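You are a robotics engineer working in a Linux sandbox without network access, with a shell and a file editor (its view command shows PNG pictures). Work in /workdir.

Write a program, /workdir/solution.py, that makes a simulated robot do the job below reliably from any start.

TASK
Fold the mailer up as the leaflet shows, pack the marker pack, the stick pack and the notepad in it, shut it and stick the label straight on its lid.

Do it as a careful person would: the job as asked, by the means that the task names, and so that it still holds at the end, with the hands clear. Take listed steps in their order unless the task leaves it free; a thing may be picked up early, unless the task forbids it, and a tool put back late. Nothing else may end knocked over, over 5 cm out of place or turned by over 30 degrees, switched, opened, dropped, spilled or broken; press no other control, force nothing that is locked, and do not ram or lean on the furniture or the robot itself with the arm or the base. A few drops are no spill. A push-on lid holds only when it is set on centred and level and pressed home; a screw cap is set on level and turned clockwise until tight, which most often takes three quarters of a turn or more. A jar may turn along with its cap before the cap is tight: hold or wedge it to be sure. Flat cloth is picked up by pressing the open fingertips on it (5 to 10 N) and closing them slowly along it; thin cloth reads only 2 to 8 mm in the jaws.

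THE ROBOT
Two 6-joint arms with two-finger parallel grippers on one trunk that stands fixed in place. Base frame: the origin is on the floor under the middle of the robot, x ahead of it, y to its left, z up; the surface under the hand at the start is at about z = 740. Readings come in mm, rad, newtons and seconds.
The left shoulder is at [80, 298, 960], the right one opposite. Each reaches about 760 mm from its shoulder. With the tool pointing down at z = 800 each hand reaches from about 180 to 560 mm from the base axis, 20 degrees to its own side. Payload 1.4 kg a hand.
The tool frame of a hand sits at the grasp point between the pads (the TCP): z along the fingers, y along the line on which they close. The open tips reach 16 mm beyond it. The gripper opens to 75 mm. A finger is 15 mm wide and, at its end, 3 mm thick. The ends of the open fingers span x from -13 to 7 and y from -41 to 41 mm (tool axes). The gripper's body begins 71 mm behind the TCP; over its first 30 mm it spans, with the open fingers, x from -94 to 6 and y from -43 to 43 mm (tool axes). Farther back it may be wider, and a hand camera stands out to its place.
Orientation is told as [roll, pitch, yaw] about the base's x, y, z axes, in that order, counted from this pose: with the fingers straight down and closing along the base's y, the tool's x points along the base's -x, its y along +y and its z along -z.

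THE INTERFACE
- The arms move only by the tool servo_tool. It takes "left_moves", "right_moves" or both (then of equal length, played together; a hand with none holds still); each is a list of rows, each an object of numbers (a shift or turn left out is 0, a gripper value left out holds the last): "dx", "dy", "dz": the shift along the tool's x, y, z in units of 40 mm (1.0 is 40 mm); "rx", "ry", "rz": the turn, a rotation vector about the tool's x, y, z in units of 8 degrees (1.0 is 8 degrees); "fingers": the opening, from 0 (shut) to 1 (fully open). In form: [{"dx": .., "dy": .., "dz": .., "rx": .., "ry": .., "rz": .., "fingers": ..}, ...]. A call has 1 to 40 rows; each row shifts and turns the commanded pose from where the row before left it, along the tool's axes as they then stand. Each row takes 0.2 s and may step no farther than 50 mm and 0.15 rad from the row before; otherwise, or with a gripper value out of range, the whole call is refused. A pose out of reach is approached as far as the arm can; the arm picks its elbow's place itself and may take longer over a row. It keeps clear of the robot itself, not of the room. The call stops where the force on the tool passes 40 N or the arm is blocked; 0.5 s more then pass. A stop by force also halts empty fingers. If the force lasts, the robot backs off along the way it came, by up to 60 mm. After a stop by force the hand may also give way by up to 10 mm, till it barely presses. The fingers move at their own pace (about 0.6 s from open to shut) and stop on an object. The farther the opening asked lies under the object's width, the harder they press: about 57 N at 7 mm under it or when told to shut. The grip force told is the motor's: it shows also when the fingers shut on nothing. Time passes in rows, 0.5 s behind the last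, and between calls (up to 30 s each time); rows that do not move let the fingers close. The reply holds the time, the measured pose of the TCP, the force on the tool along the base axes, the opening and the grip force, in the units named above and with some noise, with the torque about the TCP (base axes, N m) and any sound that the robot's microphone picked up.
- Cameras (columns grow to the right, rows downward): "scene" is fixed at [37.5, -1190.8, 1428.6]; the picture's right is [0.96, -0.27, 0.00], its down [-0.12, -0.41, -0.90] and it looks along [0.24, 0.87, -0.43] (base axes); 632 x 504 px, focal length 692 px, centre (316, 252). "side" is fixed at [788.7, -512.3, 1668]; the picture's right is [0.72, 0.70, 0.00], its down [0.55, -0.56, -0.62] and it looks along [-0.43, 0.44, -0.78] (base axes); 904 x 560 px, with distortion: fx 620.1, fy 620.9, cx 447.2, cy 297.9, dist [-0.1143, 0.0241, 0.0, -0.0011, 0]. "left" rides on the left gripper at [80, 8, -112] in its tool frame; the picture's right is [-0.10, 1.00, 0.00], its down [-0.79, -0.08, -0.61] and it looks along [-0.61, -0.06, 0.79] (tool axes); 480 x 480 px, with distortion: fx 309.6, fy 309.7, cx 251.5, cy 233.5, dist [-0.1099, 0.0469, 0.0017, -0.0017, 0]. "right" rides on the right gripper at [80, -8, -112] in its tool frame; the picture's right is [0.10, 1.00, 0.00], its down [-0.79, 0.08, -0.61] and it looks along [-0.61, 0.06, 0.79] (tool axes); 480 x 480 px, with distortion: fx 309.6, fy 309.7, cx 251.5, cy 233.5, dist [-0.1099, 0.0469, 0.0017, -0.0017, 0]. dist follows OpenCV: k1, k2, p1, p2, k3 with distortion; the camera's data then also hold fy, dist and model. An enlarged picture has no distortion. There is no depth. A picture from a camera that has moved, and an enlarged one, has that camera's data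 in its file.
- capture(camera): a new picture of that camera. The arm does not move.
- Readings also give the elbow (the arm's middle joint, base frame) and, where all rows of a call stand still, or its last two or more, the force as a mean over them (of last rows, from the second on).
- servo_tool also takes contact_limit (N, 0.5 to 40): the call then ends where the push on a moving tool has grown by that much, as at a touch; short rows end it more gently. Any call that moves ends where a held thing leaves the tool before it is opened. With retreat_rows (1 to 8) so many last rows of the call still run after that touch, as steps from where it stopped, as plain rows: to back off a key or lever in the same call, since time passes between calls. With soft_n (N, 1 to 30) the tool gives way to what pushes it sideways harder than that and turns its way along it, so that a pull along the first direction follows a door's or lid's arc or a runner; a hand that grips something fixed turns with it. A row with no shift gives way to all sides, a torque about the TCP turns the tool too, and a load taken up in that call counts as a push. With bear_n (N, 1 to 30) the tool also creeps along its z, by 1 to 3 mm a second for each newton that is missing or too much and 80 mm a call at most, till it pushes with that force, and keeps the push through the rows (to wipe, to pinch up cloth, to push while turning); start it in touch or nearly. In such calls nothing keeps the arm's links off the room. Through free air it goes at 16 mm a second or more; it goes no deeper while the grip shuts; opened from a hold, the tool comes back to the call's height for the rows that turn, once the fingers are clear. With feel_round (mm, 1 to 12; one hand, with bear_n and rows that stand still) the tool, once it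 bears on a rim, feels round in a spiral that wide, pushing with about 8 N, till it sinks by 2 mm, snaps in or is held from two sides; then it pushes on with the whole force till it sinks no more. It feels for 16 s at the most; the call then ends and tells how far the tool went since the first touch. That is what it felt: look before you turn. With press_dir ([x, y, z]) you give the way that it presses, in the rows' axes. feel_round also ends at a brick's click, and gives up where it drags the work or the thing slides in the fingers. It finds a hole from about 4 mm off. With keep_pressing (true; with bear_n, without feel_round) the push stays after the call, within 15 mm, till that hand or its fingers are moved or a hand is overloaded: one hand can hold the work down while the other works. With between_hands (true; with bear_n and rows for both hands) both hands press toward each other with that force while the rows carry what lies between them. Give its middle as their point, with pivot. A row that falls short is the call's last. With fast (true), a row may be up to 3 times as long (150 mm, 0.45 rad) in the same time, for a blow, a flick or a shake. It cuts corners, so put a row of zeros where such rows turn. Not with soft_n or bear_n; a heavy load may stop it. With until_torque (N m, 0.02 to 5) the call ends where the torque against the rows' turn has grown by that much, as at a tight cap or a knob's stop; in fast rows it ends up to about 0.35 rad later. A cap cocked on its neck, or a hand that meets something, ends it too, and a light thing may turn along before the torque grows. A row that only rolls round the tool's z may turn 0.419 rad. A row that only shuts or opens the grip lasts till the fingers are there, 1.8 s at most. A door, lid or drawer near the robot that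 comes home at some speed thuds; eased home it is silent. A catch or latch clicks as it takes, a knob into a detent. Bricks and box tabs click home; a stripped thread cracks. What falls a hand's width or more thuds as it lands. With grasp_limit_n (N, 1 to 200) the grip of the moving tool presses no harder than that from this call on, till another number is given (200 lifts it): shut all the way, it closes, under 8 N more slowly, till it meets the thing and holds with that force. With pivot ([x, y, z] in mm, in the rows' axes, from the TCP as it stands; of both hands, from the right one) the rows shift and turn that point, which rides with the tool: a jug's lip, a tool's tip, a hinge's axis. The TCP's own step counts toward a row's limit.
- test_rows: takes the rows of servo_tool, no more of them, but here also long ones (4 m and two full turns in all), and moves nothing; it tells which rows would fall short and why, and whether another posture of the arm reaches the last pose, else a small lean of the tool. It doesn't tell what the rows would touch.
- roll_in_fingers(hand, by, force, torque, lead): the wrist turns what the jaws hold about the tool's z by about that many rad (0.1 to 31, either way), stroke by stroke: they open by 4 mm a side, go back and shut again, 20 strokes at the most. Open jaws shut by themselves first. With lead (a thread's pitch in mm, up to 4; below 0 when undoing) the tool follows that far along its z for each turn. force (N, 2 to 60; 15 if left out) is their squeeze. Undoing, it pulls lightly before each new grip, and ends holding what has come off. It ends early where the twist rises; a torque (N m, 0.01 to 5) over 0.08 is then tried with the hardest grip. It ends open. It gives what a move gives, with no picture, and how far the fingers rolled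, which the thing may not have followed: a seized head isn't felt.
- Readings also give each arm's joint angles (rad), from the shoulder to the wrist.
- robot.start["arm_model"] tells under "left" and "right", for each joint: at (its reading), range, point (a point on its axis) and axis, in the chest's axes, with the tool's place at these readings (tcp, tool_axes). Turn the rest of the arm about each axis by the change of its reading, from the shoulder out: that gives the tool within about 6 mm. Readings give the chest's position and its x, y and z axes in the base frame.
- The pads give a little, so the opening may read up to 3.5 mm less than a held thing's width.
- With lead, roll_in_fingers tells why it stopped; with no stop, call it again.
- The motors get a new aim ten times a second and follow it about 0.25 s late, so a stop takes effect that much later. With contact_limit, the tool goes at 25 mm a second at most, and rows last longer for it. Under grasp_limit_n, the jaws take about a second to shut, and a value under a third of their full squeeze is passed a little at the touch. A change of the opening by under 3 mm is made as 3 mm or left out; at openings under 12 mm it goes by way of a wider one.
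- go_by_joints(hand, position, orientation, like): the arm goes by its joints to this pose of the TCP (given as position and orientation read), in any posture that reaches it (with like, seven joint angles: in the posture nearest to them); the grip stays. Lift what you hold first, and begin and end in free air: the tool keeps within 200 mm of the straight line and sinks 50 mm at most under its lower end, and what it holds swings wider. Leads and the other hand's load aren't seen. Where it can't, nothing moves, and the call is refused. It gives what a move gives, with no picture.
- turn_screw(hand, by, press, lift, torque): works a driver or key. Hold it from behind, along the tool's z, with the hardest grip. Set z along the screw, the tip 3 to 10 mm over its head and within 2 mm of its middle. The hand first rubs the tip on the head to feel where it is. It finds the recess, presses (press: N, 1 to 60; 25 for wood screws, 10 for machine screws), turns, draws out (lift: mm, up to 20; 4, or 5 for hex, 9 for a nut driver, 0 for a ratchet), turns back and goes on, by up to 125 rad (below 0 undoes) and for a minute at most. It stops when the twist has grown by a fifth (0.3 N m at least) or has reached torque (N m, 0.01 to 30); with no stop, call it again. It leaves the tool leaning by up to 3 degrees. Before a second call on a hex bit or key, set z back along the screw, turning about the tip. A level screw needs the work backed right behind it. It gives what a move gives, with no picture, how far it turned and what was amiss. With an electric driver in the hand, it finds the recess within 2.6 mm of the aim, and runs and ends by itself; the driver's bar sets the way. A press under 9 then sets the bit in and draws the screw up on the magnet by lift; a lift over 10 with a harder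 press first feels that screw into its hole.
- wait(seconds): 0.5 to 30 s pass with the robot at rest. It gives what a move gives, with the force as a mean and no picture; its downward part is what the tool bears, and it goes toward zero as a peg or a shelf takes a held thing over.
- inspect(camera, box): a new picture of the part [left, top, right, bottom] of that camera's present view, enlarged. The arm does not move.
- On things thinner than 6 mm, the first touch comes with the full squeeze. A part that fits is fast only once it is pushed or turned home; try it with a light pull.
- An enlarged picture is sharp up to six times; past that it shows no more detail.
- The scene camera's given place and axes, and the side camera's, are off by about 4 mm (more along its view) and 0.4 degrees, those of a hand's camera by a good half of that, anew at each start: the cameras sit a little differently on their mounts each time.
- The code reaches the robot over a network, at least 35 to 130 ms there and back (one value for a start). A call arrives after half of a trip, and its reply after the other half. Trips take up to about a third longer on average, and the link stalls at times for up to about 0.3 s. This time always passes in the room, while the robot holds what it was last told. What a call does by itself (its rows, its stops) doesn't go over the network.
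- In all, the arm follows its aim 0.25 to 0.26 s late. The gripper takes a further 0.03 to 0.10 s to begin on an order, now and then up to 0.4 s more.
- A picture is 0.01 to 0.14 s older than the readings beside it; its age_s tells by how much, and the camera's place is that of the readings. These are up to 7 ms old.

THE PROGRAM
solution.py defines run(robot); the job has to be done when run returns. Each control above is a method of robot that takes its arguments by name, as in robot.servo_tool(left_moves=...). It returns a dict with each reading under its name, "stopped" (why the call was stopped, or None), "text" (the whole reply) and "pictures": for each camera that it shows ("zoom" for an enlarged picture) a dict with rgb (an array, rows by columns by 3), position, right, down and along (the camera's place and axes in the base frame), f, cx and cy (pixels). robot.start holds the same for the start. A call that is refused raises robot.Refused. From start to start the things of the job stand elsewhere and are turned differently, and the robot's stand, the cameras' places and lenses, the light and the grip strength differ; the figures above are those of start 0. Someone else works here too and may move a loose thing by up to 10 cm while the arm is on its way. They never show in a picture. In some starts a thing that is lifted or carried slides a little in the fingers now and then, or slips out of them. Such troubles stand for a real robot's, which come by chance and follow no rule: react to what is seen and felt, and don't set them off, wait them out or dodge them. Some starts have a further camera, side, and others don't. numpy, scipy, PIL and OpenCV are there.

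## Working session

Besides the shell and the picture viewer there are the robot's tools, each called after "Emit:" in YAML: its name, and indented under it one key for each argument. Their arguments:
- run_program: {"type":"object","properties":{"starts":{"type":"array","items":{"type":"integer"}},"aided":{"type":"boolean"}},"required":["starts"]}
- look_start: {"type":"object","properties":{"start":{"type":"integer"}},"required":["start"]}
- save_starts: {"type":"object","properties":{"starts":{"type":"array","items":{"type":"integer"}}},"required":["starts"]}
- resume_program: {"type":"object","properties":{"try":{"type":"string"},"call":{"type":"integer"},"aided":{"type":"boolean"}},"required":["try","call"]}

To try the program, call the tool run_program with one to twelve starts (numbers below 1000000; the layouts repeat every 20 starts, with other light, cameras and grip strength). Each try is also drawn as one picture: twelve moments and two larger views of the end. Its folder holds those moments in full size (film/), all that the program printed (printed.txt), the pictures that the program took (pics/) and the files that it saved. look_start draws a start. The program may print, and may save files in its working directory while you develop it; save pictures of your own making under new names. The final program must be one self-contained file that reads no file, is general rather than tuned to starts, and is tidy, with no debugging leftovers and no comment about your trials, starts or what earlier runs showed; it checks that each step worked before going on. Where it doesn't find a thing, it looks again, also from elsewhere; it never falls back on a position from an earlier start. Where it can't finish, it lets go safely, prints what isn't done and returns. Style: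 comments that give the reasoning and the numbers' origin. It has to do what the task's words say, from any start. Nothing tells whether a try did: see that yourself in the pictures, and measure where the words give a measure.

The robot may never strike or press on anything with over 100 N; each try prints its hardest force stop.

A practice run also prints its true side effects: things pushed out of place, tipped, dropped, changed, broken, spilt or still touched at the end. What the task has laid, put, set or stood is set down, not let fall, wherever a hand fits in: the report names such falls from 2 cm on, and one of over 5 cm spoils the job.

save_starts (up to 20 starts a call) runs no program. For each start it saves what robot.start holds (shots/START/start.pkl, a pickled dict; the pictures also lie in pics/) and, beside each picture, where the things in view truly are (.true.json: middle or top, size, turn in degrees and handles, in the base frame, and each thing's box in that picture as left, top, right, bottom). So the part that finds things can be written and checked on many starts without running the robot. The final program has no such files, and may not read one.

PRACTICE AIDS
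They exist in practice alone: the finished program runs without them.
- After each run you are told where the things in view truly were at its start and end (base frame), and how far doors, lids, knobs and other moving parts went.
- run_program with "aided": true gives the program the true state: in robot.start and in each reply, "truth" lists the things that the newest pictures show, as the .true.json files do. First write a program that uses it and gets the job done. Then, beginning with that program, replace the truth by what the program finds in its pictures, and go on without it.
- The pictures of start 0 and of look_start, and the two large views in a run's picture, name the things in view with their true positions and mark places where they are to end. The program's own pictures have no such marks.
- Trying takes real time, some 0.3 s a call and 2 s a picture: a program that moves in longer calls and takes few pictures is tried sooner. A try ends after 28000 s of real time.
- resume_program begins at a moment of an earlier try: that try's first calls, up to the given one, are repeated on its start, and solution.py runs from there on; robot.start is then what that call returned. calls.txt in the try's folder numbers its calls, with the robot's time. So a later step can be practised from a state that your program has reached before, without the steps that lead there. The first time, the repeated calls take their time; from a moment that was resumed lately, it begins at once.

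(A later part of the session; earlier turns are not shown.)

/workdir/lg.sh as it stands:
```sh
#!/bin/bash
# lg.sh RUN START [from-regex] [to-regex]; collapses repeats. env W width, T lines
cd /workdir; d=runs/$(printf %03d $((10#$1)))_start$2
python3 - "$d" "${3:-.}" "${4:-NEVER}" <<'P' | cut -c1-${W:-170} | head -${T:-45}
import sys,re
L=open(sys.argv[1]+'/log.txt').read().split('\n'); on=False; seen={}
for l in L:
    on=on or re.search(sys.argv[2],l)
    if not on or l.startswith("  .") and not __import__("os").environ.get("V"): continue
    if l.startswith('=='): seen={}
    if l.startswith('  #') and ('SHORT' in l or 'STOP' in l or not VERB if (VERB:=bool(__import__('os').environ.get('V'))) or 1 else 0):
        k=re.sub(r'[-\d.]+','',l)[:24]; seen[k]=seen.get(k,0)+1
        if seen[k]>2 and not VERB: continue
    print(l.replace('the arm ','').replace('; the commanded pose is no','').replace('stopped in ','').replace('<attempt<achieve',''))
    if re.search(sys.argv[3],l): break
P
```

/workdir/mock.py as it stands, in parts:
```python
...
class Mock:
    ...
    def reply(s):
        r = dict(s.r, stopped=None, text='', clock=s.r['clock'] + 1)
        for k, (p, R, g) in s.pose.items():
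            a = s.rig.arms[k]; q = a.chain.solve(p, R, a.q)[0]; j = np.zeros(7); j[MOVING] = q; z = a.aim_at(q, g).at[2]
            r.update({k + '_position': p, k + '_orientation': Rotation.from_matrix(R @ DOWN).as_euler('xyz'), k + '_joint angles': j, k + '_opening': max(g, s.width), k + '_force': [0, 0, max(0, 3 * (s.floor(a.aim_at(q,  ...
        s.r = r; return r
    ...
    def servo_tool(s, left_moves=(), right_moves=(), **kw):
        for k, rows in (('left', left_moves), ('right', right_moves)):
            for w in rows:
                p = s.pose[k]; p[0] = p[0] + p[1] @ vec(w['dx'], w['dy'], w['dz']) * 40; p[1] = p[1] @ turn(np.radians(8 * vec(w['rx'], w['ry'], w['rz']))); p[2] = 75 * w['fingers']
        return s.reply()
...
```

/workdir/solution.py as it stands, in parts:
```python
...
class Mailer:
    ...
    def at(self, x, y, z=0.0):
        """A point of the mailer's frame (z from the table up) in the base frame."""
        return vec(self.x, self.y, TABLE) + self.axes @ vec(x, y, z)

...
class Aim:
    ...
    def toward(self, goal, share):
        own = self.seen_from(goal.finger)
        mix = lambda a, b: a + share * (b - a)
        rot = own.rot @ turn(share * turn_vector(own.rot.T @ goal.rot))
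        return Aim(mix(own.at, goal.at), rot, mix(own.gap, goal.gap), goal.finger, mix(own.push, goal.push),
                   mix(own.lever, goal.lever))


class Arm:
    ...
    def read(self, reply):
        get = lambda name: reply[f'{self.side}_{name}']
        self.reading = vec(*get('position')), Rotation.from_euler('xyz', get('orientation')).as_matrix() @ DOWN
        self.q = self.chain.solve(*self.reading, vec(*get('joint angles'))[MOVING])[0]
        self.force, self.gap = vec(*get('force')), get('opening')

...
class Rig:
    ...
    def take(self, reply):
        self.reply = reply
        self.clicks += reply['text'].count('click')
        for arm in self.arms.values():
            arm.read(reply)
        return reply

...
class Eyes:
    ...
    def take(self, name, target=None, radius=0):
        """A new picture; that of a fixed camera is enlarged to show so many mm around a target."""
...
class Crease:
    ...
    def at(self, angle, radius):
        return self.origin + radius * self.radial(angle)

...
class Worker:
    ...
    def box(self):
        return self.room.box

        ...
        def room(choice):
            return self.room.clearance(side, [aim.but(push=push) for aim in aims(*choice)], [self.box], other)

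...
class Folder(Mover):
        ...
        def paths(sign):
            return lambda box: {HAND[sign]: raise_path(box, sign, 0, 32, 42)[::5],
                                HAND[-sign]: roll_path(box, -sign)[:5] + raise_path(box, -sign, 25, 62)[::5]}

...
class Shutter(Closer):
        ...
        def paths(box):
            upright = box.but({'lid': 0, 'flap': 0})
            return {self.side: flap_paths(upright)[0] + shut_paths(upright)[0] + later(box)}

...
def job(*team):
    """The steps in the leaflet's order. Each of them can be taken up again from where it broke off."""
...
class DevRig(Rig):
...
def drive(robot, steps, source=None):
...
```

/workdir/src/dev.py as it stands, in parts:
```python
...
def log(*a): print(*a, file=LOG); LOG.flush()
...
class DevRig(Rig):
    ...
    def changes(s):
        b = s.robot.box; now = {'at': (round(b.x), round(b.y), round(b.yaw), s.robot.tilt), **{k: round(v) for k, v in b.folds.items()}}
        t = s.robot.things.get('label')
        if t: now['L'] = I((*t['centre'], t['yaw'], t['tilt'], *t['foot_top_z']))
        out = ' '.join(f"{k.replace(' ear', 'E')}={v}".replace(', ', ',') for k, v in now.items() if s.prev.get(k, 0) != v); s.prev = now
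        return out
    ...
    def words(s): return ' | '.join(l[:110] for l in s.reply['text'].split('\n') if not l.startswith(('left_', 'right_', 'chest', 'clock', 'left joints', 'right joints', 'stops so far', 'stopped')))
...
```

```bash
cd /workdir; ls runs/106_start122 runs/106_start122/film; sed -n 786,800p runs/106_start122/calls.txt | cut -c1-260; cat src/b_motion.py
```

```text
runs/106_start122:
calls.txt
cp_be+.pkl
cp_be-.pkl
cp_fe+.pkl
cp_fe-.pkl
cp_front.pkl
cp_lay.pkl
cp_marker.pkl
cp_notepad.pkl
cp_sf+.pkl
cp_sf-.pkl
cp_stick.pkl
cp_survey.pkl
cp_w+.pkl
cp_w-.pkl
cp_walls.pkl
film
film.png
log.txt
looks.pkl
pics
printed.txt
rec.pkl
solution.py

runs/106_start122/film:
00_0s.png
01_42s.png
02_94s.png
03_139s.png
04_223s.png
05_357s.png
06_550s.png
07_733s.png
08_905s.png
09_1058s.png
10_1304s.png
11_1521s.png
786 1426.8 s servo_tool
787 1428.0 s servo_tool
788 1429.1 s servo_tool
789 1430.7 s servo_tool
790 1431.9 s servo_tool
791 1433.4 s servo_tool
792 1435.1 s servo_tool
793 1436.8 s servo_tool
794 1438.5 s servo_tool
795 1439.5 s servo_tool
796 1440.6 s servo_tool
797 1441.8 s servo_tool
798 1442.8 s servo_tool
799 1444.1 s servo_tool
800 1444.9 s servo_tool
class Aim:
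    """A place for one hand: the tool has the axes `rot`, its fingers are `gap` mm apart, and the
    end of one finger (`finger` = -1 or 1 along the tool's y; 0 is midway between the two) is at
    `at`. The hand pushes with the force `push`, at a point that lies `lever` from that end.
    `box` is the mailer as it will then stand, where the hand has changed it on the way."""

    def __init__(self, at, rot, gap=0.0, finger=0, push=(0, 0, 0), lever=(0, 0, 0), box=None):
        self.at, self.rot, self.gap, self.finger, self.box = np.array(at, float), rot, gap, finger, box
        self.push, self.lever = np.array(push, float), np.array(lever, float)

    def but(self, by=(0, 0, 0), **changes):
        new = Aim(**(vars(self) | changes))
        new.at = new.at + by
        return new

    @property
    def tcp(self):
        return self.at - self.rot @ vec(0, self.finger * max(self.gap, 0) / 2, 16)

    def seen_from(self, finger):
        return self.but(self.rot[:, 1] * (finger - self.finger) * max(self.gap, 0) / 2, finger=finger)

    def toward(self, goal, share):
        own = self.seen_from(goal.finger)
        mix = lambda a, b: a + share * (b - a)
        rot = own.rot @ turn(share * turn_vector(own.rot.T @ goal.rot))
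        return Aim(mix(own.at, goal.at), rot, mix(own.gap, goal.gap), goal.finger, mix(own.push, goal.push),
                   mix(own.lever, goal.lever))


class Arm:
    """One arm: what it was last told, what it reads, and how its readings are off."""

    def __init__(self, start, side):
        self.side, self.chain = side, Chain(start, side)
        self.error, self.true = np.zeros(12), self.chain
        self.load = np.zeros((0, 4))        # spheres of what the jaws carry, in the tool's frame
        self.read(start)
        self.rest()

    def read(self, reply):
        get = lambda name: reply[f'{self.side}_{name}']
        self.reading = vec(*get('position')), Rotation.from_euler('xyz', get('orientation')).as_matrix() @ DOWN
        self.q = self.chain.solve(*self.reading, vec(*get('joint angles'))[MOVING])[0]
        self.force, self.gap = vec(*get('force')), get('opening')

    def rest(self, gap=None):
        """At the start, and after a stop, the command lies where the tool is."""
        self.told, self.aim = self.reading, self.aim_at(self.q, self.gap if gap is None else gap)
        self.wanted, self.drag, self.unsure = self.q, np.zeros(6), False

    def fall_short(self):
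        """Where the robot ends a call short of its aims, the command is left at a pose that can only
        be guessed from the readings."""
        self.wanted, self.aim, self.unsure = self.q, self.aim_at(self.q, self.aim.gap).but(push=self.aim.push, lever=self.aim.lever), True
        self.told = self.command(self.aim)

    def correct(self):
        """Takes up the errors found so far."""
        self.true = self.chain.off_by(self.error)
        self.aim = self.aim_at(self.wanted, self.aim.gap).but(push=self.aim.push, lever=self.aim.lever)

    def aim_at(self, q, gap):
        position, rot = self.true.pose(q)
        return Aim(position + 16 * rot[:, 2], rot, gap)

    def here(self, finger=0):
        return self.aim_at(self.q, self.gap).seen_from(finger)

    def joints_for(self, aim, near=None):
        """Joint angles for an aim and their miss: near the given ones if that reaches it, else
        from a half-bent arm that points at the aim."""
        found = [] if near is None else [self.true.solve(aim.tcp, aim.rot, near)]
        if not found or found[0][1] > 1:
            way = aim.at - self.true.points[0]
            q = np.r_[np.arctan2(way[1], way[0]) * self.true.axes[0, 2], np.radians([35, 100, 45, 90, 0])]
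            found.append(self.true.solve(aim.tcp, aim.rot, q))
        return min(found, key=lambda result: round(result[1] / 3))

    def bulks(self, aims):
        """For each aim what the arm fills, as (true spheres, spheres as read and as told); None
        where the aim is out of reach."""
        q, (low, high) = None, self.chain.limits.T
        for aim in aims:
            q, miss = self.joints_for(aim, q)
            asked = q + self.true.give(q, aim.at + aim.lever, aim.push)
            within = miss < 1 and (asked > low + 0.04).all() and (asked < high - 0.04).all() and self.chain.handy(q)
            yield self.bulk(q, aim.gap, *[asked][:int(aim.push.any())]) if within else None

    def bulk(self, q, gap, *asked):
        return (self.true.spheres(q, gap, self.load),
                np.vstack([self.chain.spheres(own, gap, self.load[:0]) for own in (q, *asked)]))

    def sweep(self, aims=()):
        """All that the arm fills at these aims, or else where it now is."""
        bulks = [bulk for bulk in self.bulks(aims) if bulk] or [self.bulk(self.q, self.gap)]
        return tuple(np.vstack(part) for part in zip(*bulks))

    def reaches(self, aims):
        return all(self.bulks(aims))

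    def between(self, start, goal):
        """Aims up to a goal, at most 30 mm apart. The tool turns as it does when the joints turn
        evenly, so it never passes the end of the wrist's range."""
        q0, q1 = (self.joints_for(aim, self.wanted)[0] for aim in (start, goal))
        count = int(max(np.abs(q1 - q0).max() / 0.13, np.linalg.norm(goal.tcp - start.tcp) / 30)) + 1
        aims = []
        for share in np.arange(1, count) / count:
            rot = self.true.pose(q0 + share * (q1 - q0))[1]
            aims.append(Aim(start.tcp + share * (goal.tcp - start.tcp) + 16 * rot[:, 2], rot,
                            start.gap + share * (goal.gap - start.gap)))
        return aims + [goal]

    def command(self, aim):
        """The pose to ask for. It lies beyond the aim by what the soft joints give under the push
        and by what friction holds each one back in the way that it is turning."""
        q, _ = self.joints_for(aim, self.wanted)
        self.drag, self.wanted = np.clip(self.drag + 2 * (q - self.wanted), -FRICTION, FRICTION), q
        asked = q + self.drag + self.true.give(q, aim.at + aim.lever, aim.push)
        return self.chain.pose(np.clip(asked, *self.chain.limits.T))


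def _rows_needed(a, b, step, degrees):
    return max(1, int(np.ceil(max(np.linalg.norm(b[0] - a[0]) / step,
                                  np.degrees(np.linalg.norm(turn_vector(a[1].T @ b[1]))) / degrees) - 1e-6)))


class Rig:
    """The robot, moved by aims in the true base frame."""

    def __init__(self, robot):
        self.robot = robot
        self.arms = {side: Arm(robot.start, side) for side in OTHER}
        self.reply, self.clicks = robot.start, 0

    def take(self, reply):
        self.reply = reply
        self.clicks += reply['text'].count('click')
        for arm in self.arms.values():
            arm.read(reply)
        return reply

    def move(self, paths, step=40, degrees=7.5, carrying=False, **options):
        """Leads each hand through its list of aims; lists for both hands are played together.
        step and degrees are the most that an aim advances in a row of 0.2 s."""
        paths = {side: [path] if isinstance(path, Aim) else list(path) for side, path in paths.items()}
        arms = {side: self.arms[side] for side in paths}
        rows, heading_for = {side: [] for side in paths}, []
        for index in range(max(map(len, paths.values()))):
            goals = {side: path[min(index, len(path) - 1)] for side, path in paths.items()}
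            count = max(_rows_needed((arms[side].aim.tcp, arms[side].aim.rot), (goal.tcp, goal.rot), step, degrees)
                        for side, goal in goals.items())
            for share in np.arange(1, count + 1) / count:
                ends = {}
                for side, arm in arms.items():
                    aim = arm.aim.toward(goals[side], share)
                    ends[side] = arm.command(aim), aim.gap
                # A change of push moves the command as well: keep that within a row's limits.
                parts = max(_rows_needed(arms[side].told, pose, max(min(45, 1.3 * step), 10), 8.2)
                            for side, (pose, _) in ends.items())
                for side, (pose, gap) in ends.items():
                    rows[side] += self._rows(arms[side].told, pose, parts, gap)
                    arms[side].told = pose
                heading_for += [index] * parts
            for side, arm in arms.items():
                arm.aim = goals[side]
        for first in range(0, len(next(iter(rows.values()))), 40):
            self.take(self.robot.servo_tool(**{f'{side}_moves': own[first:first + 40]
                                               for side, own in rows.items()}, **options))
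            stop = self.reply['stopped']
            if stop:
                row = re.search(r'row (\d+)', self.reply['text'])
                self.after_stop(paths)
                if carrying or 'left the tool' not in stop or not row:
                    return False
                # Card that glides out of the jaws is no mishap.
                index = heading_for[first + int(row[1]) - 1]
                return self.move({side: path[min(index, len(path) - 1):] for side, path in paths.items()},
                                 step, degrees, **options)
            if 'out of reach' in self.reply['text']:
                self.wait(0.5)
                for arm in arms.values():
                    arm.fall_short()
                return False
        return True

    def after_stop(self, moved):
        """A stop sets the commands of both hands to where they are: an idle one bears down again."""
        idle = {side: arm.aim for side, arm in self.arms.items() if side not in moved and arm.aim.push.any()}
        for arm in self.arms.values():
            arm.rest(arm.aim.gap)
        if idle:
            self.move(idle, step=15)

    def pin(self, side):
        """Gives a hand in free air an absolute command, the pose that it is at."""
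        arm = self.arms[side]
        (position, rot), joints = arm.reading, self.reply[f'{side}_joint angles']
        try:
            self.take(self.robot.go_by_joints(hand=side, position=position.tolist(), like=list(joints),
                                              orientation=Rotation.from_matrix(rot @ DOWN).as_euler('xyz').tolist()))
        except self.robot.Refused:
            return
        arm.rest(arm.aim.gap)
        arm.told = position, rot

    @staticmethod
    def _rows(start, end, count, gap):
        spin = turn_vector(start[1].T @ end[1]) / count
        rows = []
        for i in range(count):
            shift = (start[1] @ turn(spin * i)).T @ (end[0] - start[0]) / count
            values = [*shift / 40, *np.degrees(spin) / 8, np.clip(gap / 75, 0, 1)]
            rows.append(dict(zip(('dx', 'dy', 'dz', 'rx', 'ry', 'rz', 'fingers'), map(float, values))))
        return rows

    def go(self, side, *aims, **options):
        return self.move({side: aims}, **options)

    def wait(self, seconds):
        if self.take(self.robot.wait(seconds=seconds))['stopped']:
            self.after_stop(())

    def touch(self, side, aim, depth=14, force=6):
        """Lowers the fingers in 2 mm steps from the aim till they bear on something. Returns the
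        aim at that height, or None. The force reading holds up to 5 N of joint friction."""
        arm = self.arms[side]
        for down in range(0, depth + 1, 2):
            self.go(side, aim.but(-down * Z), step=15)
            if arm.force[2] > force:
                return aim.but(at=vec(*aim.at[:2], arm.here(aim.finger).at[2] + 0.08 * arm.force[2]))
        return None
```

```bash
cd /workdir; cat src/dev.py; cat src/k_main.py
```

```text
import pickle, os, sys, time, io, traceback
np.set_printoptions(precision=1, suppress=True, linewidth=200)
LOG = open('log.txt', 'w') if not globals().get('OFFLINE') else sys.stdout
def log(*a): print(*a, file=LOG); LOG.flush()
def I(v): return '(' + ','.join(str(int(round(x))) for x in v) + ')'
TRUE = {'front wall': 'front', 'back wall': 'back', 'lid': 'lid', 'tuck flap': 'flap'}
for w, m in (('left', '-'), ('right', '+')):
    TRUE.update({f'{w} front ear': 'front ear' + m, f'{w} back ear': 'back ear' + m, f'{w} outer wall': 'outer' + m,
                 f'{w} wall top': 'top' + m, f'{w} inner wall': 'inner' + m, f'{w} lid wing': 'wing' + m})
class Spy:
    """wraps the robot: counts calls, follows the truth"""
    def __init__(s, robot):
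        s.robot = robot; s.n = 0; s.start = robot.start; s.box = Mailer(0, 0, 0); s.Refused = robot.Refused; s.tilt = 0; s.things = {}
        s.note(robot.start)
    def note(s, r):
        for t in r.get('truth') or []:
            n = t['name']; s.things[n] = t
            if n == 'mailer': s.box.x, s.box.y, s.box.yaw, s.tilt = *t['centre'][:2], t['yaw'], t['tilt']
            elif 'now' in t: s.box.folds[TRUE.get(n[7:], n[7:])] = t['now']
    def state(s, b=None):
        b = b or s.box
        return f"[{b.x:.0f},{b.y:.0f},{b.yaw:.0f}{' t%d' % s.tilt if s.tilt and b is s.box else ''}] " + ' '.join(f"{k.replace(' ear', 'E')}={v:.0f}" for k, v in b.folds.items() if abs(v) > 1 and (abs(v - 90) > 4 or k in ('lid', 'flap', 'wing+', 'wing-') or b.folds['inner+'] + b.folds['inner-'] < 120))
    def __getattr__(s, name):
        if name.startswith('__'): raise AttributeError(name)
        def call(**kw):
            r = getattr(s.robot, name)(**kw); s.n += 1; s.note(r); return r
        return call
class DevRig(Rig):
    verbose = False; prev = {}
    def changes(s):
        b = s.robot.box; now = {'at': (round(b.x), round(b.y), round(b.yaw), s.robot.tilt), **{k: round(v) for k, v in b.folds.items()}}
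        t = s.robot.things.get('label')
        if t: now['L'] = I((*t['centre'], t['yaw'], t['tilt'], *t['foot_top_z']))
        out = ' '.join(f"{k.replace(' ear', 'E')}={v}".replace(', ', ',') for k, v in now.items() if s.prev.get(k, 0) != v); s.prev = now
        return out
    def move(s, paths, *a_, **kw):
        last = {side: ([path] if isinstance(path, Aim) else path)[-1] for side, path in paths.items()}
        miss = max(s.arms[side].joints_for(a)[1] for side, a in last.items())
        ok = super().move(paths, *a_, **kw); b = s.room.box or s.robot.box; r = s.reply
        if s.verbose or not ok or miss > 1 or 'leant' in r['text']:
            g = arms_gap(*[a.sweep() for a in s.arms.values()]); here = {side: s.arms[side].here(a.finger).at for side, a in last.items()}
            txt = ' '.join(f"{side[0]}{I(b.local(here[side]))} e{I((here[side] - a.at) @ b.axes)} F{I(s.arms[side].force @ b.axes)} o{s.arms[side].gap:.0f}" for side, a in last.items())
            log(f"  {'.' if ok and miss <= 1 and 'leant' not in r['text'] and g > -8 else ''}#{s.robot.n} {sys._getframe(1).f_code.co_name if sys._getframe(1).f_code.co_name != 'go' else sys._getframe(2).f_code.co_name}", txt, f'HANDS{g:.0f}' if g < 0 else '', f'IK{miss:.0f}' if miss > 1 else '', s.words()[:90], '>', s.changes())
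        return ok
    def take(s, r):
        if r.get('stopped'): log(f'  #{s.robot.n} STOP:', str(r['stopped'])[:100])
        for l in r['text'].split('\n'):
            if 'out of reach' in l: log(f'  #{s.robot.n} SHORT', l.replace('out of reach, approached as far as the arm can', '')[:130], '<'.join(f.name for f in traceback.extract_stack()[-7:-2][::-1] if f.name not in ('move', 'go')), {k[0]: I(np.degrees(a.chain.solve(*a.chain.pose(vec(*r[k + '_joint angles'])[MOVING]), vec(*r[k + '_joint angles'])[MOVING])[0])) for k, a in s.arms.items()})
        return super().take(r)
    def touch(s, side, aim, *a, **kw):
        v, s.verbose = s.verbose, False; out = super().touch(side, aim, *a, **kw); s.verbose = v
        log(f'  .#{s.robot.n} touch', side, None if out is None else round(out.at[2] - TABLE, 1))
        return out
    def words(s): return ' | '.join(l[:110] for l in s.reply['text'].split('\n') if not l.startswith(('left_', 'right_', 'chest', 'clock', 'left joints', 'right joints', 'stops so far', 'stopped')))
REC = []
_locate, _find_in_tray = locate, find_in_tray
class DevEyes(Eyes):
    tag = ''
    def take(s, name, *a, **k):
        v = super().take(name, *a, **k); spy = s.rig.robot
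        v.name, v.tag, v.n, v.truth, v.things, v.tilt = name, s.tag, spy.n, spy.box.but({}), dict(spy.things), spy.tilt; REC.append(v)
        return v
    def locate(s, boxes, loose, views):
        spy = s.rig.robot; t = spy.box.but({}); t0 = time.process_time()
        b, share = _locate(boxes, loose, views)
        LOOKS.append(dict(tag=s.tag, n=spy.n, box=boxes[0], boxes=boxes, expected={k: boxes[0].folds[k] for k in loose}, views=views, truth=t, tilt=spy.tilt, got=b))
        e = t.local(b.at(0, 0)); bad = [k for k in PANELS if abs(b.folds[k] - t.folds[k]) > 4 and k not in loose]
        log(f" #{spy.n} look{len(views)} [{t.x:.0f},{t.y:.0f},{t.yaw:.0f}{' t%d' % spy.tilt if spy.tilt else ''}] e{I(e[:2])}{wrap(b.yaw - t.yaw):+.1f} sh{share:.2f} " + ' '.join(f"{k.replace(' ear', 'E')}={t.folds[k]:.0f}{b.folds[k] - t.folds[k]:+.0f}" for k in [*loose, *bad]))
        return b, share
    def track(s, *a):
        try: super().track(*a)
        finally: slim()
    def see_in_tray(s, view, name, lift):
        t = s.rig.robot.things.get(name); b = s.rig.robot.box; view.tag = 'tray ' + name; view.box = s.room.box; f = _find_in_tray(s.room.box, view, name, lift)
        log(f" #{s.rig.robot.n} {name} in tray", t and f"true {I(b.local(vec(*t['centre'])))} turn {wrap(2 * (t['yaw'] - b.yaw)) / 2:.0f} tilt {t['tilt']}", 'seen', f and f"{I(s.room.box.local(f.at(0, 0))[:2])} {f.yaw - s.room.box.yaw:.0f}")
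        return f
    def seek_pack(s, name, *a, **k):
        f = super().seek_pack(name, *a, **k); t = s.rig.robot.things.get(name)
        if not f: log(f' #{s.rig.robot.n} {name} NOT FOUND')
        elif t: log(f" #{s.rig.robot.n} {name} seen {I((f.x, f.y, f.yaw))} err {I((f.x - t['centre'][0], f.y - t['centre'][1], wrap(2 * (f.yaw - t['yaw'])) / 2))} z{t['centre'][2] - 740:.0f} t{t['tilt']}")
        return f
LOOKS = []
def slim():
    for v in REC:
        if isinstance(v.rgb, np.ndarray):
            vars(v).pop('layers', None); v.maps = {}; v.rgb, v.hidden = Png(v.rgb), Png(v.hidden)
def finish(rig, room, eyes):
    Worker(rig, room, eyes).stand_clear()
    for n in eyes.fixed: eyes.take(n, room.box.at(0, 0, 60), 170)
    spy = rig.robot; t = spy.things['label']; log('LABEL', I(spy.box.local(vec(*t['centre']))), 'turn', wrap(t['yaw'] - spy.box.yaw), 'tilt', t['tilt'], t['foot_top_z'], spy.state())
STEPS = 'survey lay front fe- fe+ be- be+ sf- sf+ walls marker stick notepad w- w+ shut label smooth check end'.split()
def after(name, last=None): return STEPS[STEPS.index(name) + 1:last and STEPS.index(last) + 1]
def drive(robot, steps, source=None):
    t0 = time.time(); spy = Spy(robot)
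    if source:
        rig, room, eyes, old = fetch(source, robot); rig.robot = spy; vars(spy).update(n=old.n, box=old.box, things=old.things); spy.note(robot.start)
        if not hasattr(room, 'tabs'): room.tabs = {s: 2 * (room.box.folds[named('top', s)] > 70) for s in HAND}
    else:
        rig = DevRig(spy); room = rig.room = Room(rig); eyes = DevEyes(rig, room)
    globals().update(locate=eyes.locate, find_in_tray=lambda box, *a: eyes.see_in_tray(*a))
    rig.verbose = True; globals()['print'] = lambda *a, _p=__builtins__['print'] if isinstance(__builtins__, dict) else __builtins__.print, **k: _p(*a, **k) if k else log('!!', *a, *[traceback.format_exc()[-700:] for e in a if isinstance(e, Exception) and not isinstance(e, Unfinished)])
    fns = dict(zip(STEPS, [*job(rig, room, eyes).values(), lambda: finish(rig, room, eyes)])); worker = Worker(rig, room, eyes)
    try:
        for name in steps:
            eyes.tag = name if isinstance(name, str) else 'x'
            if not see_through(fns[name] if isinstance(name, str) else lambda: name(rig, room, eyes), worker): log('UNFINISHED', name); break
            log(f'== {eyes.tag} done, call {spy.n}, {time.time() - t0:.0f}s real, cpu {time.process_time():.0f}, clock {rig.reply["clock"]:.0f}')
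            slim(); store('cp_' + eyes.tag, (rig, room, eyes, spy), robot)
    except Exception:
        log('CRASH', traceback.format_exc()[-900:])
    finally:
        store('looks', LOOKS, robot); store('rec', [v for v in REC if v.tag != 'survey' and not any(v in l['views'] for l in LOOKS)], robot)
View.__getstate__ = lambda s: {**{k: v for k, v in vars(s).items() if k not in ('layers', 'card_map')}, 'maps': {}}
class Png:
    def __init__(s, a): s.data = cv2.imencode('.png', a)[1].tobytes()
    def __reduce__(s): return Decode, (s.data,)
class Saver(pickle.Pickler):
    def persistent_id(s, o):
        if isinstance(o, type) and globals().get(o.__name__) is o: return o.__name__
        if o is s.robot or o is getattr(s.robot, 'Refused', s): return '@robot' if o is s.robot else '@refused'
    def reducer_override(s, o):
        if isinstance(o, np.ndarray) and o.dtype == np.uint8 and o.size > 1e5: return Decode, (Png(o).data,)
        return NotImplemented
class Decode:
    def __new__(cls, data): return cv2.imdecode(np.frombuffer(data, np.uint8), -1)
class Loader(pickle.Unpickler):
    def persistent_load(s, n): return s.robot if n == '@robot' else getattr(s.robot, 'Refused', None) if n == '@refused' else globals()[n]
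def store(name, obj, robot):
    with open(name + '.pkl', 'wb') as f: p = Saver(f); p.robot = robot; p.dump(obj)
def fetch(path, robot=NotImplemented):
    u = Loader(open('/workdir/runs/' + path + '.pkl', 'rb')); u.robot = robot; return u.load()


# -------------------------------------------------------------- the whole job

def job(*team):
    """The steps in the leaflet's order. Each of them can be taken up again from where it broke off."""
    folder, packer, closer, shutter, labeller = (kind(*team) for kind in (Folder, Packer, Closer, Shutter, Labeller))
    step = functools.partial
    return {
        'find the things': team[2].survey,
        'lay the blank out': packer.lay_out,
        'raise the front wall': folder.front_wall,
        **{f'turn the {side} front ear in': step(folder.front_ear, sign) for sign, side in HAND.items()},
        **{f'turn the {side} back ear in': step(folder.back_ear, sign) for sign, side in HAND.items()},
        **{f'lift the {side} side flap': step(folder.side_flap, sign) for sign, side in HAND.items()},
        'raise the back wall and roll the side walls in': folder.walls,
        **{f'pack the {name}': step(packer.pack, name) for name in PACKS},
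        **{f'fold the {side} wing': step(closer.wing, sign) for sign, side in HAND.items()},
        'shut the lid': lambda: shutter.tuck_in(labeller.needs(shutter.best_place)),
        'lay the label on the lid': labeller.stick,
        'press the label down': labeller.smooth,
        'check the mailer': labeller.check}


def see_through(step, worker, tries=3):
    """Where a step breaks off, the hands let go, the mailer is measured anew, and the step is taken up again."""
    for failed in range(tries):
        try:
            if failed and worker.box:
                worker.look({name: angle for name, angle in worker.box.folds.items() if angle % 90})
            step()
            return True
        except Exception as why:        # whatever it is, the hands have to let go safely
            print('Broke off:', why)
            worker.stand_clear()
    return False


def run(robot):
    rig = Rig(robot)
    room = Room(rig)
    team = rig, room, Eyes(rig, room)
    worker, steps = Worker(*team), job(*team)
    left = list(itertools.dropwhile(lambda name: see_through(steps[name], worker), steps))
    worker.stand_clear()
    print('Not done: ' + '; '.join(left) if left else 'The mailer is folded, packed, shut and labelled.')
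```

```bash
cd /workdir; cat src/d_eye.py | sed -n 1,60p | head -80; grep -n "def take" -A28 src/d_find.py; cat mkx.sh; for s in 121 122 126 129; do V=1 T=150 W=160 ./lg.sh 106 $s 'w\+ done' 'shut done' | grep -E " shut r" | sed -n 4,6p | grep -o '#[0-9]*' | tr -d '#' | while read n; do sed -n "$((n-1)),${n}p" runs/106_start$s/calls.txt | awk '{printf "%s ", $2}'; echo -n "| "; done; echo; done
```

```text
# ---------------------------------------------------------------- the cameras

LENS_RAY = unit(vec(-0.37, 0, 0.97))     # in tool axes: the middle of what the fingers leave free
SIDES = 10                               # no outline has more corners


def looks_like(kind, rgb):
    """Tests of colour, on red and blue against green as shares of the brightness, and on the
    brightness against that of the table. The limits lie between the values measured in pictures."""
    red, green, blue = rgb[:3]
    red, blue, light = (red - green) / (red + green + blue + 30), (blue - green) / (red + green + blue + 30), rgb[3]
    if kind == 'card':
        return np.minimum(red, 0) - blue > 0.115
    if kind == 'table':
        return np.maximum(red, blue) < -0.025
    if kind == 'notepad':
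        return (red > 0.05) & (blue > -0.02) & (red > blue + 0.045)
    if kind == 'stick pack':
        return (red > 0.01) & (blue > 0.035) & (blue > red - 0.035)
    grey = (np.maximum(red, blue) > -0.03) & (abs(red) < 0.06) & (abs(blue) < 0.06)
    return grey & {'label': light > 1.25, 'feeder': light < 1.1, 'marker pack': True}[kind]


def camera_pose(picture):
    axes = np.column_stack([picture[name] for name in ('right', 'down', 'along')])
    return vec(*picture['position']), Rotation.from_matrix(axes).as_matrix()


def view_aim(target, heading, slope, distance, roll=0.0, gap=0.0):
    """An aim from which a hand's camera looks at a point: along a heading, so many degrees down."""
    level = vec(cos(heading), sin(heading), 0)
    rot = tool_axes(np.cross(Z, level), leaning(level, 90 - slope - 21)) @ turn(LENS_RAY, roll)
    return Aim(target - distance * rot @ LENS_RAY - rot @ (vec(80, 0, -112) - 16 * Z), rot, gap)


@functools.cache
def rim(outline):
    """For a convex outline: points every 5 mm on it with their outward normals, and its sides as
    rows (normal x, normal y, distance)."""
    corners = np.array(outline, float)
    points, normals, sides = [], [], []
    for a, b in zip(corners, np.roll(corners, -1, 0)):
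        normal = unit(vec(b[1] - a[1], a[0] - b[0]))
        normal *= np.sign(normal @ (a - corners.mean(0)))
        count = int(np.linalg.norm(b - a) / 5)
        points += [a + (b - a) * (i + 0.5) / count for i in range(count)]
        normals += [normal] * count
        sides.append([*normal, normal @ a])
    flat = lambda rows: np.c_[np.reshape(rows, (-1, 2)), np.zeros(len(rows))]
    return flat(points), flat(normals), np.array(sides + sides[:1] * (SIDES - len(sides)))


class Solid:
    """A thing as convex slabs, for casting rays at it."""

    def __init__(self, thing):
        self.slabs = thing.slabs()
        self.rots, self.shifts = (np.array([slab[i] for slab in self.slabs]) for i in (0, 1))
153:    def take(self, name, target=None, radius=0):
154-        """A new picture; that of a fixed camera is enlarged to show so many mm around a target."""
155-        camera, robot = self.cameras[name], self.rig.robot
156-        if camera.arm:
157-            picture = robot.capture(camera=name)['pictures'][name]
158-            position, axes = camera_pose(picture)
159-            rot = axes @ camera.seat[1].T
160-            return self.view(name, picture, camera.arm.chain.solve(position - rot @ camera.seat[0], rot, camera.arm.q)[0])
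161-        if target is not None:
162-            size = vec(*camera.first['rgb'].shape[1::-1])
163-            half = radius * camera.first['f'] / np.linalg.norm(target - camera.seat[0]) * size / size[0]
164-            middle = self.view(name, camera.first).project(target)
165-            box = np.r_[np.maximum(middle - half, 0), np.minimum(middle + half, size)].astype(int)
166-            if (box[2:] - box[:2]).min() > 40:
167-                return self.view(name, robot.inspect(camera=name, box=box.tolist())['pictures']['zoom'])
168-        return self.view(name, robot.capture(camera=name)['pictures'][name])
169-
170:    def take_from(self, side, aim):
171-        self.room.travel(side, aim.but(gap=self.rig.arms[side].aim.gap), margin=25)
172-        self.rig.wait(1)        # an arm still moves when its call returns, and a picture is older than its readings
173-        return self.take(side)
174-
175-    def aloft(self, side, x, y, heading, slope):
176-        """The aim from which a hand sees a place on its side of the table from as far as it can."""
177-        sign = 1 if side == 'left' else -1
178-        aims = [[view_aim(vec(x, sign * y, TABLE), sign * heading, slope, distance)] for distance in range(540, 280, -20)]
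179-        return self.room.best(side, aims, [self.room.box], enough=25, touching=0)[0][0]
180-
181-    def find_blank(self):
182-        """Looks over the table with all cameras, in the middle and then farther to the sides."""
183-        views = []
184-        for y, heading in ((60, -25), (330, 0)):
185-            for side in OTHER:
186-                self.room.travel(side, self.aloft(side, 430, y, heading, 52))
187-            views += [self.take(name) for name in self.cameras]
188-            agreement, cell, yaw = search(evidence(views, 'card', MAP), CELL, BLANK, 40, range(0, 360, 4))
189-            if agreement > 0.5:
190-                return Mailer(*MAP[cell][:2], wrap(yaw))
191-        raise Unfinished('the mailer is not in sight')
192-
193-    def lock(self, view, reaches):
194-        """Moves a view onto the blank's outline and tells if that worked."""
195-        box, camera = self.room.box, view.camera
196-        view.play[:] = 0
197-        fit(box, {}, [view], [(view.play, 10 * PLAY) if camera.arm else (camera.error, 3 * FIXED_CAMERA_SPREAD)], reaches)
198-        hits = abs(view.match(Solid(box), 4)[3]) < 2
#!/bin/bash
cd /workdir; ./mk.sh src/[a-c]_*.py src/d_eye.py src/d_find.py $(ls src/[e-k]_*.py) src/dev.py ${1:-exp.py}
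1609.9 1610.9 | 1610.9 1612.1 | 1612.1 1613.5 | 
1433.4 1435.1 | 1435.1 1436.8 | 1436.8 1438.5 | 
1400.1 1401.6 | 1401.6 1403.1 | 1403.1 1404.3 | 
1387.5 1388.9 | 1388.9 1389.9 | 1389.9 1391.2 | 
```

```bash
cd /workdir; cat > exp.py <<'EOF'
def run(robot):
    def shut(rig, room, eyes):
        old = DevRig.move
        state = {'n': 0}
        def move(s, paths, *a, **k):
            who = sys._getframe(2).f_code.co_name
            if who == 'shut' and 'right' in paths:
                state['n'] += 1
                if state['n'] in (6, 7):
                    goal = paths['right'][-1]; start = s.arms['right'].aim
                    for share in (0.25, 0.5, 0.75):
                        old(s, {'right': [start.toward(goal, share)]}, *a, **k)
                        if state['n'] == 6:
                            for n in eyes.fixed: eyes.take(n, room.box.at(0, 0, 120), 130)
            ok = old(s, paths, *a, **k)
            if who == 'shut' and state['n'] in (5, 6):
                for n in eyes.fixed: eyes.take(n, room.box.at(0, 0, 120), 130)
            return ok
        DevRig.move = move
        job(rig, room, eyes)['shut the lid']()
    drive(robot, [shut], '106_start122/cp_w+')
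EOF
./mkx.sh; python3 -c "import ast;ast.parse(open('solution.py').read())"
```

```text
built
```

Emit:
resume_program:
  try: "106_start122"
  call: 741
  aided: true

```text
start 122: the program ran to its end; ended at 1474 s after 88 calls; force stops 0; side effects: none; picture: runs/107_start122/film.png
truly, at the start (base frame, mm): mailer middle [383.0, 50.0, 741.0], turned -91.0 degrees; marker pack middle [549.0, 373.0, 750.0], turned 176.0 degrees; mailer inside top [387.0, 50.0, 743.0], turned -91.0 degrees; stick pack middle [503.0, 534.0, 750.0], turned -147.0 degrees; notepad middle [352.0, 505.0, 749.0], turned 48.0 degrees; label middle [478.0, -359.0, 815.0], turned -59.0 degrees; label feeder middle [513.0, -338.0, 777.0], turned -59.0 degrees; mailer left front ear middle [290.0, 180.0, 741.0], turned to -0.0 degrees (shut 90.0, open 0.0); mailer left inner wall middle [386.0, 257.0, 741.0], turned to 0.0 degrees (shut 90.0, open 0.0); mailer left wall top middle [385.0, 221.0, 741.0], turned to 0.0 degrees (shut 90.0, open 0.0); mailer right inner wall middle [380.0, -158.0, 741.0], turned to 0.0 degrees (shut 90.0, open 0.0); mailer left outer wall middle [385.0, 186.0, 741.0], turned to 0.0 degrees (shut 90.0, open 0.0); mailer right wall top middle [380.0, -122.0, 741.0], turned to 0.0 degrees (shut 90.0, open 0.0); mailer left back ear middle [480.0, 177.0, 741.0], turned to 0.0 degrees (shut 90.0, open 0.0); mailer front wall middle [287.0, 51.0, 741.0], turned to 0.0 degrees (shut 90.0, open 0.0); mailer right front ear middle [286.0, -78.0, 741.0], turned to -0.0 degrees (shut 90.0, open 0.0)
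truly, at the end (base frame, mm): mailer middle [433.0, 11.0, 741.0], turned -77.0 degrees; marker pack middle [467.0, 16.0, 753.0], turned 104.0 degrees; mailer inside top [437.0, 12.0, 743.0], turned -77.0 degrees; stick pack middle [416.0, 6.0, 753.0], turned 104.0 degrees; notepad middle [431.0, 15.0, 773.0], turned -77.0 degrees; label middle [478.0, -359.0, 815.0], turned -59.0 degrees; mailer left wall top middle [410.0, 109.0, 807.0], turned to 89.1 degrees (shut 90.0, open 0.0); mailer left back ear middle [443.0, 117.0, 772.0], turned to 89.6 degrees (shut 90.0, open 0.0); mailer left outer wall middle [409.0, 112.0, 774.0], turned to 89.6 degrees (shut 90.0, open 0.0); mailer left lid wing middle [412.0, 99.0, 780.0], turned to 93.9 degrees (shut 90.0, open 0.0); mailer left inner wall middle [411.0, 105.0, 775.0], turned to 90.3 degrees (shut 90.0, open 0.0); mailer left front ear middle [375.0, 100.0, 773.0], turned to 89.6 degrees (shut 90.0, open 0.0); mailer lid middle [433.0, 11.0, 804.0], turned to 91.0 degrees (shut 90.0, open 0.0); mailer front wall middle [370.0, -4.0, 774.0], turned to 89.3 degrees (shut 90.0, open 0.0); mailer tuck flap middle [373.0, -3.0, 773.0], turned to 88.6 degrees (shut 90.0, open 0.0); mailer back wall middle [495.0, 26.0, 774.0], turned to 91.1 degrees (shut 90.0, open 0.0)
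truly, parts that move: mailer left front ear turns from 90 (shut) to 0 (open) degrees: -0 at the start, -56.5 to 157.7 on the way, 89.6 at the end; mailer left inner wall turns from 90 (shut) to 0 (open) degrees: 0 at the start, 0 to 131.3 on the way, 90.3 at the end; mailer left wall top turns from 90 (shut) to 0 (open) degrees: 0 at the start, 0 to 89.9 on the way, 89.1 at the end; mailer right inner wall turns from 90 (shut) to 0 (open) degrees: 0 at the start, 0 to 130.3 on the way, 86.9 at the end; mailer left outer wall turns from 90 (shut) to 0 (open) degrees: 0 at the start, 0 to 90.5 on the way, 89.6 at the end; mailer right wall top turns from 90 (shut) to 0 (open) degrees: 0 at the start, 0 to 93.4 on the way, 92.5 at the end; mailer left back ear turns from 90 (shut) to 0 (open) degrees: 0 at the start, 0 to 160.4 on the way, 89.6 at the end; mailer front wall turns from 90 (shut) to 0 (open) degrees: 0 at the start, 0 to 154.3 on the way, 89.3 at the end
```

```bash
cd /workdir; sed -n '/withdraw r/,$p' runs/107_start122/log.txt | cut -c1-130 | head -40; ls runs/107_start122/pics | tail -16
```

```text
866_zoom.json
866_zoom.png
867_zoom.json
867_zoom.png
869_zoom.json
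869_zoom.png
870_zoom.json
870_zoom.png
888_left.json
888_left.png
891_right.json
891_right.png
892_zoom.json
892_zoom.png
893_zoom.json
893_zoom.png
```

```bash
cd /workdir; grep -n "" runs/107_start122/log.txt | cut -c1-130 | tail -32; ls runs/107_start122/pics | grep png | tail -18 | tr '\n' ' '
```

```text
26:  .#780 move r(45,-9,199) e(-1,1,1) F(-1,2,-3) o46    > 
27:  .#781 move r(115,-82,272) e(0,3,2) F(-1,-3,-2) o46    > back=91
28: #785 look3 [436,17,-75] e(0,1)-0.6 sh0.89 flap=64-1 lid=2+1
29:  .#786 move r(20,59,238) e(0,-1,1) F(1,-6,-1) o46    > 
30:  .#787 move r(20,62,208) e(0,0,2) F(0,-7,1) o46    > lid=8 flap=77
31:  .#788 move r(20,60,191) e(0,-3,2) F(1,-8,4) o46    > lid=10 flap=103
32:  .#789 move r(17,37,169) e(-3,2,6) F(1,5,5) o46    > lid=13 flap=114
33:  .#790 move l(-54,-66,43) e(-2,4,-4) F(-1,-1,0) o26    > lid=14
34:  .#791 move l(-105,-67,91) e(-2,2,-2) F(2,2,-1) o26    > top+=92
35:  .#792 move r(18,39,157) e(-2,6,6) F(0,-4,3) o49    > lid=11 flap=115
36:  .#793 move r(16,36,143) e(-4,6,9) F(1,0,7) o57    > lid=19
37:  .#796 move r(13,28,141) e(-7,1,10) F(0,2,7) o57    > at=(435,16,-75,0) lid=38 flap=109
38:  .#799 move r(18,15,128) e(-2,-8,0) F(-1,4,3) o57    > at=(436,16,-75,0) lid=39 flap=108
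39:  .#802 move r(19,12,125) e(-1,-8,-1) F(-2,4,3) o57    > lid=42 flap=109
40:  .#805 move r(19,9,122) e(-1,-7,-1) F(-1,4,2) o57    > lid=46
41:  .#808 move r(19,6,118) e(-1,-8,-2) F(0,2,3) o57    > lid=49
42:  .#809 move r(20,5,115) e(0,-6,-2) F(0,3,2) o57    > at=(439,17,-75,0) lid=52 flap=108
43:  .#810 move r(20,2,112) e(0,-5,-3) F(0,3,1) o57    > lid=56
44:  .#811 move r(20,0,109) e(0,-5,-4) F(-2,2,2) o57    > lid=58
45:  .#812 move r(21,-8,96) e(1,-6,-5) F(-1,2,-1) o57    > at=(438,15,-75,0) lid=69 flap=106
46:  .#813 move r(22,-6,90) e(2,-2,-4) F(-1,-1,3) o57    > at=(444,16,-75,0) lid=73 flap=102
47:  .#814 move r(25,-14,79) e(5,-7,-6) F(-1,-3,3) o75    > at=(433,11,-77,0) lid=82 flap=97
48:  .#815 move r(23,-16,67) e(3,-6,-1) F(1,-5,8) o75    > front=89 lid=91 flap=89
49:  .#816 move r(25,-16,66) e(5,-6,-3) F(2,-4,12) o75    > 
50:  .#817 move r(26,-17,64) e(6,-7,-5) F(1,-2,17) o75    > 
51:  .#818 move r(26,-17,64) e(6,-7,-5) F(1,-1,16) o75    > 
52:  .#819 move r(26,-17,64) e(6,-7,-5) F(0,2,14) o75    > 
53:  .#821 move r(21,-11,158) e(1,-1,0) F(1,1,-3) o75    > 
54:  .#822 move l(-150,58,159) e(0,4,-1) F(0,-4,0) o26    > 
55:  .#825 move r(-53,-99,205) e(3,-2,1) F(1,-1,-2) o75    > 
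56: #829 look4 [433,11,-77] e(-1,1)+0.5 sh0.92 lid=91-3
57:== x done, call 829, 268s real, cpu 10, clock 1473
832_zoom.png 846_right.png 847_zoom.png 848_zoom.png 857_zoom.png 858_zoom.png 860_zoom.png 861_zoom.png 863_zoom.png 864_zoom.png 866_zoom.png 867_zoom.png 869_zoom.png 870_zoom.png 888_left.png 891_right.png 892_zoom.png 893_zoom.png 
```

```bash
cd /workdir; python3 - <<'EOF'
import cv2, numpy as np
ims=[cv2.resize(cv2.imread(f'runs/107_start122/pics/{n}_zoom.png'),(520,400)) for n in (857,860,863,858,861,864)]
cv2.imwrite('v/a.png',np.vstack([np.hstack(ims[:3]),np.hstack(ims[3:])]))
EOF
```

```text
(no output)
```

View /workdir/v/a.png

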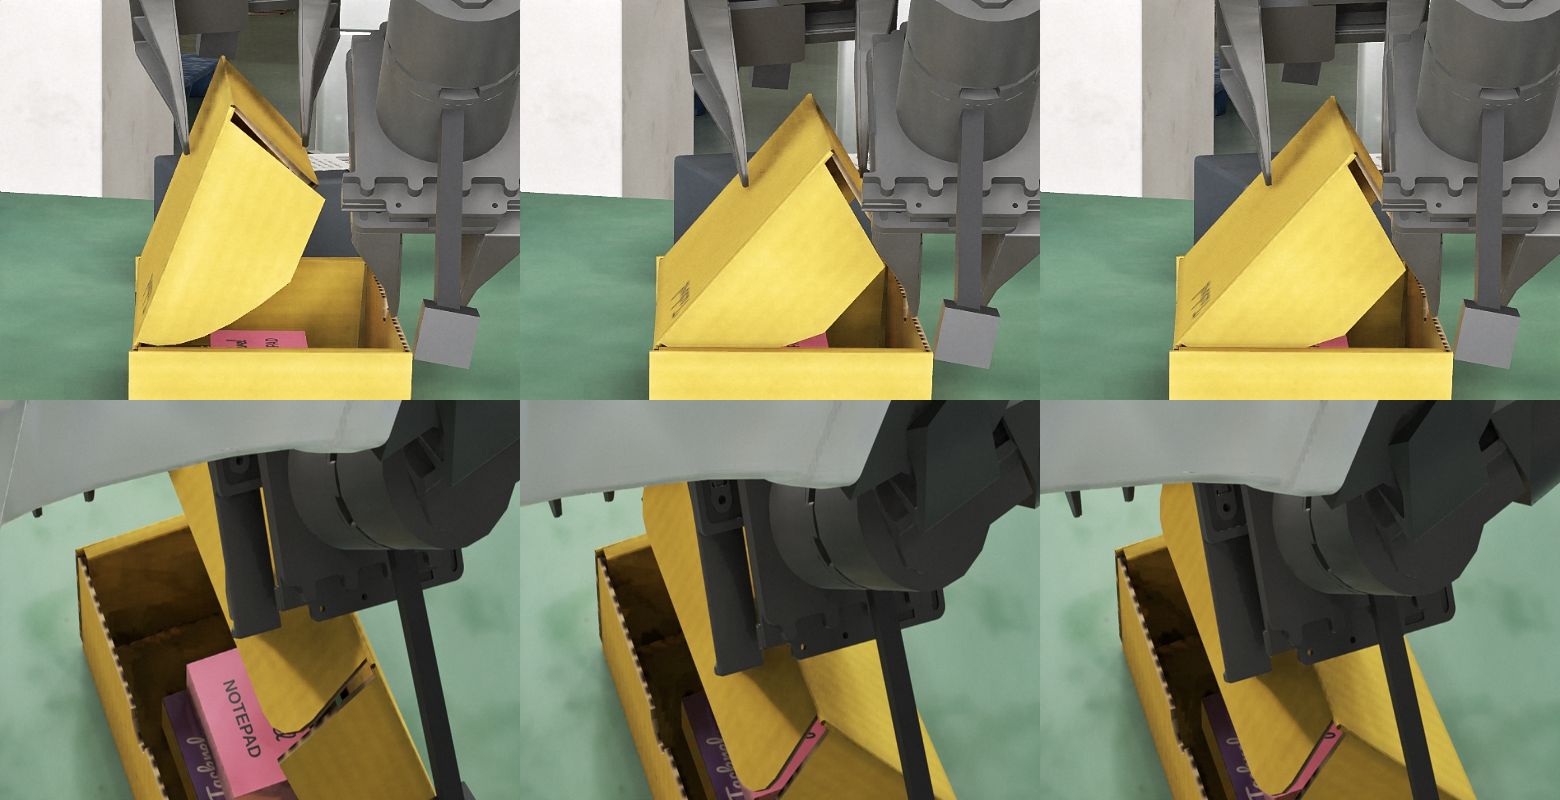

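```bash
cd /workdir; cat > exp.py <<'EOF'
def run(robot):
    def shut(rig, room, eyes):
        old = DevRig.move
        state = {'n': 0}
        def raw(*gaps):
            rows = [({} if g is None else {'fingers': g / 75}) | {'dx': 0.0} for g in gaps]
            t = rig.reply['clock']; r = rig.take(rig.robot.servo_tool(right_moves=rows))
            log('  raw', gaps, 'o', r['right_opening'], 'grip', r['right_grasp_force'], f"dt {r['clock'] - t:.1f}", rig.changes(), rig.words()[:100])
        def move(s, paths, *a, **k):
            who = sys._getframe(2).f_code.co_name
            if who == 'shut' and 'right' in paths:
                state['n'] += 1
                if state['n'] == 4:
                    for g in [(46,), (None,), (47,), (47,), (48,), (48,), (None,), (48,), (49,), (50,), (50,), (51, 52, 53, 54), (54,), (None,), (55.75, 57.5, 59.25, 61), (61,), (None,), (60,), (60,), (59,), (58,), (57,), (53,), (53,)]: raw(*g)
                    raise SystemExit
            return old(s, paths, *a, **k)
        DevRig.move = move
        job(rig, room, eyes)['shut the lid']()
    try: drive(robot, [shut], '106_start122/cp_w+')
    except SystemExit: pass
EOF
./mkx.sh
```

```text
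built
```

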